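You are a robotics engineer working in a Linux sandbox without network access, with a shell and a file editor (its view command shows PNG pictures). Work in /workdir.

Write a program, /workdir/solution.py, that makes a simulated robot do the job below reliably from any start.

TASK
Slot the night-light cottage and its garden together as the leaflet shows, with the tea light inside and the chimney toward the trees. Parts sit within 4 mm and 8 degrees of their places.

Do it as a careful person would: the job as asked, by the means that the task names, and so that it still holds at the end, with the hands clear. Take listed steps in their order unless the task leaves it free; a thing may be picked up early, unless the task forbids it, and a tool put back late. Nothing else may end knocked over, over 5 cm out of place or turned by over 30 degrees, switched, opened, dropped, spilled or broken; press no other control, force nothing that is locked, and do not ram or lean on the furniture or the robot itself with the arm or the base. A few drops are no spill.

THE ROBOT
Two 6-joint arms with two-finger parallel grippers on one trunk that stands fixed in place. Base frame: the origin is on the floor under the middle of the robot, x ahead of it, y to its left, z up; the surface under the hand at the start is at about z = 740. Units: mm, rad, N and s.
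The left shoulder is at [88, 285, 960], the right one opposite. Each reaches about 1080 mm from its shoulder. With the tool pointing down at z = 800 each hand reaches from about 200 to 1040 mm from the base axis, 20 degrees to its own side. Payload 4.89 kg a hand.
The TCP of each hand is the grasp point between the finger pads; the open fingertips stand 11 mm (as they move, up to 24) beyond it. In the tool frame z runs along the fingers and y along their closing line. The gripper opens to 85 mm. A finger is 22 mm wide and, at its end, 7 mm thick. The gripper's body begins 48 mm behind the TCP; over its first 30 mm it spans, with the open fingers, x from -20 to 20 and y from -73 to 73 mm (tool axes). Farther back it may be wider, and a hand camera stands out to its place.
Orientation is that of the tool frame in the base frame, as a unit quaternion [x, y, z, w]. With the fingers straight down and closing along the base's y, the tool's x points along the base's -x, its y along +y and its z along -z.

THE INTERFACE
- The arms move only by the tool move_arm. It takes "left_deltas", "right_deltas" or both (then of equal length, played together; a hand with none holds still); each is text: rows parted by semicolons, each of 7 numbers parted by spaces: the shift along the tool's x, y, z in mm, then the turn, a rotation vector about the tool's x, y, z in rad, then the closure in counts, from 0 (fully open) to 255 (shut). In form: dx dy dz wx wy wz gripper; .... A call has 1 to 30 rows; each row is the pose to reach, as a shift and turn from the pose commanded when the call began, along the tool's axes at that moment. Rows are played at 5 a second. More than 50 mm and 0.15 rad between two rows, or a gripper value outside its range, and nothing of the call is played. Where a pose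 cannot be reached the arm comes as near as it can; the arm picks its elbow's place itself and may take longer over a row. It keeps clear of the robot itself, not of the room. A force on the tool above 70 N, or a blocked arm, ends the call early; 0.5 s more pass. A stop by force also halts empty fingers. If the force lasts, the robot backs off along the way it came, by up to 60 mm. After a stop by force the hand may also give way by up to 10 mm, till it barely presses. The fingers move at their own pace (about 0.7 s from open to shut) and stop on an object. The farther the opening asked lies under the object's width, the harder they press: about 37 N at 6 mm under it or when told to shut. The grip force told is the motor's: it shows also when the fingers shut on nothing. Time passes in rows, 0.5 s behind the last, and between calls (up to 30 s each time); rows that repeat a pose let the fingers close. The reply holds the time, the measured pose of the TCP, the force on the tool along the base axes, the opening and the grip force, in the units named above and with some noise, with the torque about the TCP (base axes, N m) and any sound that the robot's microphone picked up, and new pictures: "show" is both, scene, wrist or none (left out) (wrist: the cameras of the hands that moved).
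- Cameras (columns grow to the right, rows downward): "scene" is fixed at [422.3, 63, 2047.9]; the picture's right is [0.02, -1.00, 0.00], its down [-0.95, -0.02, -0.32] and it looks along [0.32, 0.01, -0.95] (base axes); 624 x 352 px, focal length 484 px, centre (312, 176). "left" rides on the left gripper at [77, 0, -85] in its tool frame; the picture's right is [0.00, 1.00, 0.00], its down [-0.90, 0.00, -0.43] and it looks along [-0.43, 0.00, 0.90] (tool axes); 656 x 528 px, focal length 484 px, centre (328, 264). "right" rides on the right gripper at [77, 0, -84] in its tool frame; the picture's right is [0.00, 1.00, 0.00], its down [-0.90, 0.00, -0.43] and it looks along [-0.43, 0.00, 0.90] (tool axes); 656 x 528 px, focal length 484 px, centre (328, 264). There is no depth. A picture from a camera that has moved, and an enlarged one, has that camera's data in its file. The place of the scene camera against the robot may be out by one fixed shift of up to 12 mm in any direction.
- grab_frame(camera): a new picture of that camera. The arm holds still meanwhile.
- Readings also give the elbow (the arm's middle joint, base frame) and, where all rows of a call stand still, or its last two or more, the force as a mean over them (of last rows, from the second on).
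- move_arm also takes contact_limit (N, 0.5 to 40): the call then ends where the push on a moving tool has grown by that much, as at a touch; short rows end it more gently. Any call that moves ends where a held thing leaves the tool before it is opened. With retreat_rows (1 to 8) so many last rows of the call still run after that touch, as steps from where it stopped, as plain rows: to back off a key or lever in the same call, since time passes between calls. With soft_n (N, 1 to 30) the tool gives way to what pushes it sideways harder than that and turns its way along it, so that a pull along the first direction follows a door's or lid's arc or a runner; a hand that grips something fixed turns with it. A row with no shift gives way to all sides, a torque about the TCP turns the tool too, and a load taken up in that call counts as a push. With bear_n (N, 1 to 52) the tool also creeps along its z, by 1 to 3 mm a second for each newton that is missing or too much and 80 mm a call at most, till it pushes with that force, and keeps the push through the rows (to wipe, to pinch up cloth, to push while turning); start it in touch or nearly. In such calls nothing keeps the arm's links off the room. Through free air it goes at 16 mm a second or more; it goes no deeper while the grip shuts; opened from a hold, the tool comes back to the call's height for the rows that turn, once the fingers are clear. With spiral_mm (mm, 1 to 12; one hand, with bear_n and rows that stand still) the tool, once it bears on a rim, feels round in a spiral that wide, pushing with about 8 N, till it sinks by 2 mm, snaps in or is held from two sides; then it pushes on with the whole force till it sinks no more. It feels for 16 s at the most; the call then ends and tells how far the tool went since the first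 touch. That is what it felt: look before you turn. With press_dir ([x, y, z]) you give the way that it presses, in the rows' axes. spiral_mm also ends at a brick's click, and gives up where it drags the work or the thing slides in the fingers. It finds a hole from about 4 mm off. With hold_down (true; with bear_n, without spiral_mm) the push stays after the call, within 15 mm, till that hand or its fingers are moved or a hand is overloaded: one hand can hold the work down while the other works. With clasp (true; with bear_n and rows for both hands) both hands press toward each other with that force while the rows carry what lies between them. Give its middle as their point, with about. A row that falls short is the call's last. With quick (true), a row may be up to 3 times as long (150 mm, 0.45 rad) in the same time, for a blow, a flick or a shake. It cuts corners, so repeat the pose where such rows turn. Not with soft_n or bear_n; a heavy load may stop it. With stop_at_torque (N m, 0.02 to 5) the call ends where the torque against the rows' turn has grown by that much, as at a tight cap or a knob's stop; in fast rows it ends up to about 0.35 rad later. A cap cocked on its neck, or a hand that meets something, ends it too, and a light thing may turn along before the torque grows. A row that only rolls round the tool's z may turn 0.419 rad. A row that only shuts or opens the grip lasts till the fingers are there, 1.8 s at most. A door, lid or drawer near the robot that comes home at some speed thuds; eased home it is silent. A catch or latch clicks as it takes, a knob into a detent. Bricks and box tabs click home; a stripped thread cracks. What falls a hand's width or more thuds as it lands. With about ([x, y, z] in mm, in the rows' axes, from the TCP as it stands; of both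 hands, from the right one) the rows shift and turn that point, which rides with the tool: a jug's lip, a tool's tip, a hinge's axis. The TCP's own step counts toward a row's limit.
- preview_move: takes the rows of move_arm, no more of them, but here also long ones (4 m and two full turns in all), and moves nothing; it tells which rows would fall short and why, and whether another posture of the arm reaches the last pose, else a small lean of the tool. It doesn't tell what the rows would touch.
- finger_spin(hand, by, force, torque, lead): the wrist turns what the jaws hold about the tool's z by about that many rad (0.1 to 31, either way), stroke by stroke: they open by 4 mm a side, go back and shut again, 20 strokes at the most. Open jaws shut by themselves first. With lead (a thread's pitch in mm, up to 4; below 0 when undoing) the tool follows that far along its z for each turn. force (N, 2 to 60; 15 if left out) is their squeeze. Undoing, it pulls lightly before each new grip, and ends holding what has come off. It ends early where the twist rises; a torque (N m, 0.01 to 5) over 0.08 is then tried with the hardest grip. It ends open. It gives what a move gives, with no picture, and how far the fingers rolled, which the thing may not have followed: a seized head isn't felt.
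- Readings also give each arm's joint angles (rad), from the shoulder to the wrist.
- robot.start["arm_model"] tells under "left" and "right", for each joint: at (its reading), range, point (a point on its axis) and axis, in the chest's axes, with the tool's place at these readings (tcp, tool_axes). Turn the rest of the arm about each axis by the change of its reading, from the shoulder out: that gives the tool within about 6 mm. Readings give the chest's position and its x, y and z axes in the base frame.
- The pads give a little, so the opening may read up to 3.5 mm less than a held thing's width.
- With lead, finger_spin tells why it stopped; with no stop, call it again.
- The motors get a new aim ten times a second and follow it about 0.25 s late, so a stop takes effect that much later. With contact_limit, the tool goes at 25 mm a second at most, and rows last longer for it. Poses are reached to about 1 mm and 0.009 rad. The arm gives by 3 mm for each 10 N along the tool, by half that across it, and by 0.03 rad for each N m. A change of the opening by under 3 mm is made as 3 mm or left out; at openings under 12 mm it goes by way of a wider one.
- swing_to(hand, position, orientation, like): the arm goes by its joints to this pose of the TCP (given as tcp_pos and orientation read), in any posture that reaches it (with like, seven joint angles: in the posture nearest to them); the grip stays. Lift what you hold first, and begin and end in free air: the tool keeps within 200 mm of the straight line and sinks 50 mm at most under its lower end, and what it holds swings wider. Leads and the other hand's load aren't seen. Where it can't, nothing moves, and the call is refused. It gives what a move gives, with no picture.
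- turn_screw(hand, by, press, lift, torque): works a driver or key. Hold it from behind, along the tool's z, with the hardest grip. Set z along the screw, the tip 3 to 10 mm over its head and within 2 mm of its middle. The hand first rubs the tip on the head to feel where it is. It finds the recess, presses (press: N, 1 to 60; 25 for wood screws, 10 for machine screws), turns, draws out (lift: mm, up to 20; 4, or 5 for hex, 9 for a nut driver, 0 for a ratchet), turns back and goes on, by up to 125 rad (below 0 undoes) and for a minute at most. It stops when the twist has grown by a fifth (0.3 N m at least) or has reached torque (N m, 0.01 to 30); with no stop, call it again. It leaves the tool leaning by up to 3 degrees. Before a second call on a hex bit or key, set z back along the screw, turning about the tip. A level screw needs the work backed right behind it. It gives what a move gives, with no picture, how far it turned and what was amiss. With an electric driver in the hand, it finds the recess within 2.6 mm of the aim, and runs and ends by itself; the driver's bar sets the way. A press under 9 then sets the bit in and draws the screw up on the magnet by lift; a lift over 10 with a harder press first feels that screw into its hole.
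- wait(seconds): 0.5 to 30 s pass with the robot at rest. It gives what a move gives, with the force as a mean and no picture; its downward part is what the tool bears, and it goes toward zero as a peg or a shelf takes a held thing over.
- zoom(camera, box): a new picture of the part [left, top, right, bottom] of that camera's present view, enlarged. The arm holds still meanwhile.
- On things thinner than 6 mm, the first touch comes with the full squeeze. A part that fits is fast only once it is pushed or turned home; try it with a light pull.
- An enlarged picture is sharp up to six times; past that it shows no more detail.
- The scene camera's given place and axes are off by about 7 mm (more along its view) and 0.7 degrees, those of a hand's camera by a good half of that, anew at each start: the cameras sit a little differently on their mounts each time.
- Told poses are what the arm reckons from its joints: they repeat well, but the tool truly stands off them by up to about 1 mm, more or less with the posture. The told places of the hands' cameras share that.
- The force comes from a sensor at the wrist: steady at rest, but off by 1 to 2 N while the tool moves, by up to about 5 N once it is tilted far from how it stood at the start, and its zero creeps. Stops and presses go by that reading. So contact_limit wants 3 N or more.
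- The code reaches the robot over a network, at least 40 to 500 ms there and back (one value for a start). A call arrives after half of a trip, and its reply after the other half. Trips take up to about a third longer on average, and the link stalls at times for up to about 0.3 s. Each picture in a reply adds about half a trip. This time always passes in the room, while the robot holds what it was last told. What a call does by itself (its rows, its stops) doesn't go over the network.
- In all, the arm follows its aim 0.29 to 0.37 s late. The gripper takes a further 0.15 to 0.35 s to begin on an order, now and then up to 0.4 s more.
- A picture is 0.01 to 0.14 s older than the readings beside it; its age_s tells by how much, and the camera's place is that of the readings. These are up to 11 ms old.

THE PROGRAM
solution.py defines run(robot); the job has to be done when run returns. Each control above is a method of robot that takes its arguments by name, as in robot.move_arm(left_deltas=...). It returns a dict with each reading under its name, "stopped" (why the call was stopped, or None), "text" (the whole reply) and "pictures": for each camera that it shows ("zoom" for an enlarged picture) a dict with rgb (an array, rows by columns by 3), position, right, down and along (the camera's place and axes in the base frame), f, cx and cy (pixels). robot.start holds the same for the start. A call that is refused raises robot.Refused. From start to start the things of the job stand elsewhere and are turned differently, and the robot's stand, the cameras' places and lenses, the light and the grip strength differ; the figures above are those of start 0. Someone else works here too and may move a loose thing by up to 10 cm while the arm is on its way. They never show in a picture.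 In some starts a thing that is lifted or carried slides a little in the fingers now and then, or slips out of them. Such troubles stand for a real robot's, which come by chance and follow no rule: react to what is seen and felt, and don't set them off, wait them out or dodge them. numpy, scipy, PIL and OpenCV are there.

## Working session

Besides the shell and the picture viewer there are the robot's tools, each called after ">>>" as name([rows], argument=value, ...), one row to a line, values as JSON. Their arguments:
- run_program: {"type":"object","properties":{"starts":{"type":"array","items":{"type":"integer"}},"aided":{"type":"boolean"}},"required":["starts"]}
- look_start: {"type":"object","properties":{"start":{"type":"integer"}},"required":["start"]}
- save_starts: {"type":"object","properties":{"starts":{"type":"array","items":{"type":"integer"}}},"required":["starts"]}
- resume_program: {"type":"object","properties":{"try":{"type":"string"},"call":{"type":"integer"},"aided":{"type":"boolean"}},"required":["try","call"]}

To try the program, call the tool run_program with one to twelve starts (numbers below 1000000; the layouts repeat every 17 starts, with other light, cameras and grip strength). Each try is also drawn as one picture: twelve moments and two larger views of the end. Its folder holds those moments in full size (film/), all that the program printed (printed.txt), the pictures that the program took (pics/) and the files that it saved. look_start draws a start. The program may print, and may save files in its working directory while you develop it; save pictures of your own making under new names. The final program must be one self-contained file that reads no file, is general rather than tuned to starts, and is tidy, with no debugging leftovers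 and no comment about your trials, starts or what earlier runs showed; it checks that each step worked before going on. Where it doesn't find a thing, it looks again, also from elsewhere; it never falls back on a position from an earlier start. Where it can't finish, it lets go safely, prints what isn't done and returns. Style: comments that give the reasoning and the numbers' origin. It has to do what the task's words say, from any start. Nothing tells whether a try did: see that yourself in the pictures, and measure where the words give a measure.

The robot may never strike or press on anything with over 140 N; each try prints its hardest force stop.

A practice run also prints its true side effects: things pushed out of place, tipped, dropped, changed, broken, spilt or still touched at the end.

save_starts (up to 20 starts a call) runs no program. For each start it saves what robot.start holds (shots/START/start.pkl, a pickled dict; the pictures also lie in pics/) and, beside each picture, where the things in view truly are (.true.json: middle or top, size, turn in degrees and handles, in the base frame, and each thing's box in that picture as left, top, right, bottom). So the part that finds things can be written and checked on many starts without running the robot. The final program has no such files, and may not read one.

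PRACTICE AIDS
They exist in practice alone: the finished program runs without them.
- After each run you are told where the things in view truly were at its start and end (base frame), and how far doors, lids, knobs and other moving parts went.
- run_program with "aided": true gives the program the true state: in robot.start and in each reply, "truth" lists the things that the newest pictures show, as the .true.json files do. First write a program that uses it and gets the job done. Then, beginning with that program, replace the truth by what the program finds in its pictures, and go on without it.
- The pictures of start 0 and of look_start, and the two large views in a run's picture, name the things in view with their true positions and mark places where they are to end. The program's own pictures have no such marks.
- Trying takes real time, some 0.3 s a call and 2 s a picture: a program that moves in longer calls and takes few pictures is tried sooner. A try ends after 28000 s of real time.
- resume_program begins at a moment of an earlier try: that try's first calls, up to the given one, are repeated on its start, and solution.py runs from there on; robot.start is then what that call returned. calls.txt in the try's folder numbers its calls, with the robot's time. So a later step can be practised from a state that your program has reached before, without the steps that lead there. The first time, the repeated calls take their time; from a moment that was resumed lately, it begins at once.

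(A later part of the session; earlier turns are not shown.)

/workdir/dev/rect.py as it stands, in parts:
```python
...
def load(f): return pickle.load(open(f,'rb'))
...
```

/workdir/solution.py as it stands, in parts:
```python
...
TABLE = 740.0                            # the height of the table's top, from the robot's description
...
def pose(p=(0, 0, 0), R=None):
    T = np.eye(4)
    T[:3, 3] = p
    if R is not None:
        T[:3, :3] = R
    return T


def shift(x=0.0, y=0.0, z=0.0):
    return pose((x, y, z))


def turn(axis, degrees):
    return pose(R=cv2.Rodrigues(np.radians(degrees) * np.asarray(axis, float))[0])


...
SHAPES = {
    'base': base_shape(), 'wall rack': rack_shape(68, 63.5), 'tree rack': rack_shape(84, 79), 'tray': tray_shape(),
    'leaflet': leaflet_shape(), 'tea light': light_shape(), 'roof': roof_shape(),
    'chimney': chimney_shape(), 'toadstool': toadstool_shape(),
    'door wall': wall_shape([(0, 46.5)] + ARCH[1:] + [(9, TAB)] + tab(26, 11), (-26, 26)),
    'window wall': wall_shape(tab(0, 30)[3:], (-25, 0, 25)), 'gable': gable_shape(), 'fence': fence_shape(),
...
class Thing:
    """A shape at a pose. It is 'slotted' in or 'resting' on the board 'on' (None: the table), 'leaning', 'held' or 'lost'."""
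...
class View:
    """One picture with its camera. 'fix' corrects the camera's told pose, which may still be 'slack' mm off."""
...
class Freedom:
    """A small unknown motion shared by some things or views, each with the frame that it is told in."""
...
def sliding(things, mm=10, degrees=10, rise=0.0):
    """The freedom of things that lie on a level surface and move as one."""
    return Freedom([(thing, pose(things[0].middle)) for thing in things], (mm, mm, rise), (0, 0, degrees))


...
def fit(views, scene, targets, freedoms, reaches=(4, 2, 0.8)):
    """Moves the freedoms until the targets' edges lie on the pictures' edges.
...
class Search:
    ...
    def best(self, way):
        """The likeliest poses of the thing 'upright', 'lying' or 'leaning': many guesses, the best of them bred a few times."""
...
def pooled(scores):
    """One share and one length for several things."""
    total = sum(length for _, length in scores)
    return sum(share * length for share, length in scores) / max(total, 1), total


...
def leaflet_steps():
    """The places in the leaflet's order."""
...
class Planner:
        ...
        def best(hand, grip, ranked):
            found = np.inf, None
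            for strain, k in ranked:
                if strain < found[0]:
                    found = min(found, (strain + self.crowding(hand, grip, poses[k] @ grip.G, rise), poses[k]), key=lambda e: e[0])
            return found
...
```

```bash
cd /workdir && grep -n "def leaflet_steps" -A24 solution.py; grep -n "SHAPES = \|SHAPES\[.*\] = " -A3 solution.py | head -12; python3 -c "
import solution as S
print(list(S.SHAPES)); print(S.SHAPES['base'].middle)"; sed -n '/^class Freedom/,/^def fit/p' solution.py
```

```text
1317:def leaflet_steps():
1318-    """The places in the leaflet's order."""
1319-    cottage, across = shift(*COTTAGE, BASE_TOP), turn(Z, 90)
1320-    light = Place('tea light', cottage @ shift(z=-RECESS_DEPTH), RECESS_DEPTH)
1321-    walls = [Place(kind, cottage @ shift(0, y, -TAB), TAB) for kind, y in (('door wall', -WALL_Y), ('window wall', WALL_Y))]
1322-    gables = [Place('gable', cottage @ shift(x) @ across, 56, walls, name)
1323-              for x, name in ((-GABLE_X, 'outer gable'), (GABLE_X, 'inner gable'))]
1324-    # The ribs under the roof drop 13 mm between the gables' tips; the notch in the ridge is toward the trees.
1325-    roof = Place('roof', cottage @ shift(z=ROOF_RISE), 13, gables + [light])
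1326-    chimney = Place('chimney', roof.T @ shift(NOTCH_X, 0, 39.7), 21.3, [roof])
1327-    stems = [Place(colour + ' stem', shift(*spot, BASE_TOP - TAB), TAB) for colour, spot in TREES.items()]
1328-    crowns = [Place(colour + ' crown', shift(*spot, BASE_TOP) @ across, SHAPES[stem.kind].high[2] - TAB, [stem])
1329-              for stem, (colour, spot) in zip(stems, TREES.items())]
1330-    garden = [Place(kind, shift(*spot, BASE_TOP - TAB), TAB, name='%s %d' % (kind, k + 1))
1331-              for kind, spots in (('toadstool', TOADSTOOLS), ('fence', FENCES)) for k, spot in enumerate(spots)]
1332-    return [light] + walls + gables + [roof, chimney] + stems + crowns + garden
1333-
1334-
1335-HOVER = 12.0         # a part waits this far over its first touch while it is measured
1336-APPROACH = 42.0      # the fingers come and go along their own axis over this length
1337-LIFT = 16.0          # a part is first lifted this far straight up, clear of a rack's slot
1338-
1339-
1340-class Planner:
1341-    """Chooses hands and grips for one part, by reach, by room, and by how upright the tool can stay."""
375:SHAPES = {
376-    'base': base_shape(), 'wall rack': rack_shape(68, 63.5), 'tree rack': rack_shape(84, 79), 'tray': tray_shape(),
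377-    'leaflet': leaflet_shape(), 'tea light': light_shape(), 'roof': roof_shape(),
378-    'chimney': chimney_shape(), 'toadstool': toadstool_shape(),
['base', 'wall rack', 'tree rack', 'tray', 'leaflet', 'tea light', 'roof', 'chimney', 'toadstool', 'door wall', 'window wall', 'gable', 'fence', 'teal stem', 'green stem', 'teal crown', 'green crown']
[0.   0.   8.01]
class Freedom:
    """A small unknown motion shared by some things or views, each with the frame that it is told in."""

    def __init__(self, members, mm, degrees):
        self.members = {id(body): (body, frame) for body, frame in members}
        self.spread = np.maximum(np.r_[np.ones(3) * mm, np.radians(np.ones(3) * degrees)], 1e-7)
        self.value = np.zeros(6)

    def move(self, xi):
        self.value += xi
        for key, (body, frame) in self.members.items():
            body.T = frame @ twist(xi) @ inv(frame) @ body.T
            self.members[key] = body, frame @ twist(xi)


def sliding(things, mm=10, degrees=10, rise=0.0):
    """The freedom of things that lie on a level surface and move as one."""
    return Freedom([(thing, pose(things[0].middle)) for thing in things], (mm, mm, rise), (0, 0, degrees))


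def floating(thing, mm=10, degrees=10):
    """The freedom of a thing that may lie any way; a round thing's spin can't be seen."""
    return Freedom([(thing, thing.T @ pose(thing.shape.middle))], mm, (degrees, degrees, degrees * (thing.kind not in ROUND)))


def fit(views, scene, targets, freedoms, reaches=(4, 2, 0.8)):
```

```bash
cd /workdir && cat > dev/measure_tea.py <<'EOF'
import sys, json, numpy as np, cv2
sys.path.insert(0, '/workdir')
from solution import *
C = {200:None,201:((812,3,-96),262,2),202:((815,9,84),253,2),203:((781,-42,17),212,2),204:((758,66,-83),238,2),205:((767,69,144),238,2),209:((731,-44,-92),205,2),
     210:((811,-22,-79),206,1),211:((806,-7,-80),249,2),212:((749,-12,-10),277,1),213:((799,-2,-102),208,1),215:((792,9,47),217,2),216:((766,107,-66),219,2)}
import glob
tiles = []
for s, e in C.items():
    if e is None: continue
    (x, y, a), n, _ = e
    fs = glob.glob(f'runs/02[67]_start{s}/pics/{n}_left.png')
    if not fs: print(s, 'no picture'); continue
    c = json.load(open(fs[0][:-3] + 'json')); c['rgb'] = cv2.imread(fs[0])[..., ::-1].copy()
    P = leaflet_steps(); best = None
    for dx in (-4, 0, 4):
      for dy in (-4, 0, 4):
        v = View(c); B = shift(x+dx, y+dy, TABLE) @ turn(Z, a)
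        things = [Thing('base', B)] + [Thing(p.kind, B @ p.T) for p in P[:3]]
        base, tea = things[:2]; rest = [base] + things[2:]
        sc = pooled(fit([v], things, rest, [Freedom([(t, pose(tea.middle)) for t in things], 6, 1)], (6, 3, 1.5, .8)))
        if best is None or sc[0] > best[0][0]: best = sc, v, things
    sc, v, things = best; base, tea = things[:2]
    ts = fit([v], things, [tea], [sliding([tea], 8, 0)], (6, 3, 1.5, .8))[0]
    off = (inv(base.T @ P[0].T) @ tea.T)[:3, 3]
    print(s, 'base+walls share %.2f' % sc[0], 'tea share %.2f' % ts[0], 'tea off its place', off[:2].round(1), '%.1f mm' % norm(off[:2]))
EOF
python3 dev/measure_tea.py
```

```text
201 base+walls share 0.77 tea share 0.90 tea off its place [-0.   0.2] 0.2 mm
202 base+walls share 0.81 tea share 0.95 tea off its place [0.1 1. ] 1.0 mm
203 base+walls share 0.76 tea share 0.94 tea off its place [-0.2 -0.1] 0.2 mm
204 base+walls share 0.78 tea share 0.63 tea off its place [0.1 0. ] 0.1 mm
205 no picture
209 base+walls share 0.78 tea share 0.62 tea off its place [-0.2  0. ] 0.2 mm
210 base+walls share 0.78 tea share 0.70 tea off its place [ 0.2 -0.4] 0.4 mm
211 base+walls share 0.79 tea share 0.94 tea off its place [ 0.1 -0.1] 0.1 mm
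212 base+walls share 0.87 tea share 0.86 tea off its place [-0.5 -0.2] 0.6 mm
213 base+walls share 0.87 tea share 0.75 tea off its place [-0.2  0.3] 0.4 mm
215 base+walls share 0.77 tea share 0.63 tea off its place [-0.5  0.3] 0.6 mm
216 base+walls share 0.80 tea share 0.95 tea off its place [0.4 0.2] 0.5 mm
```

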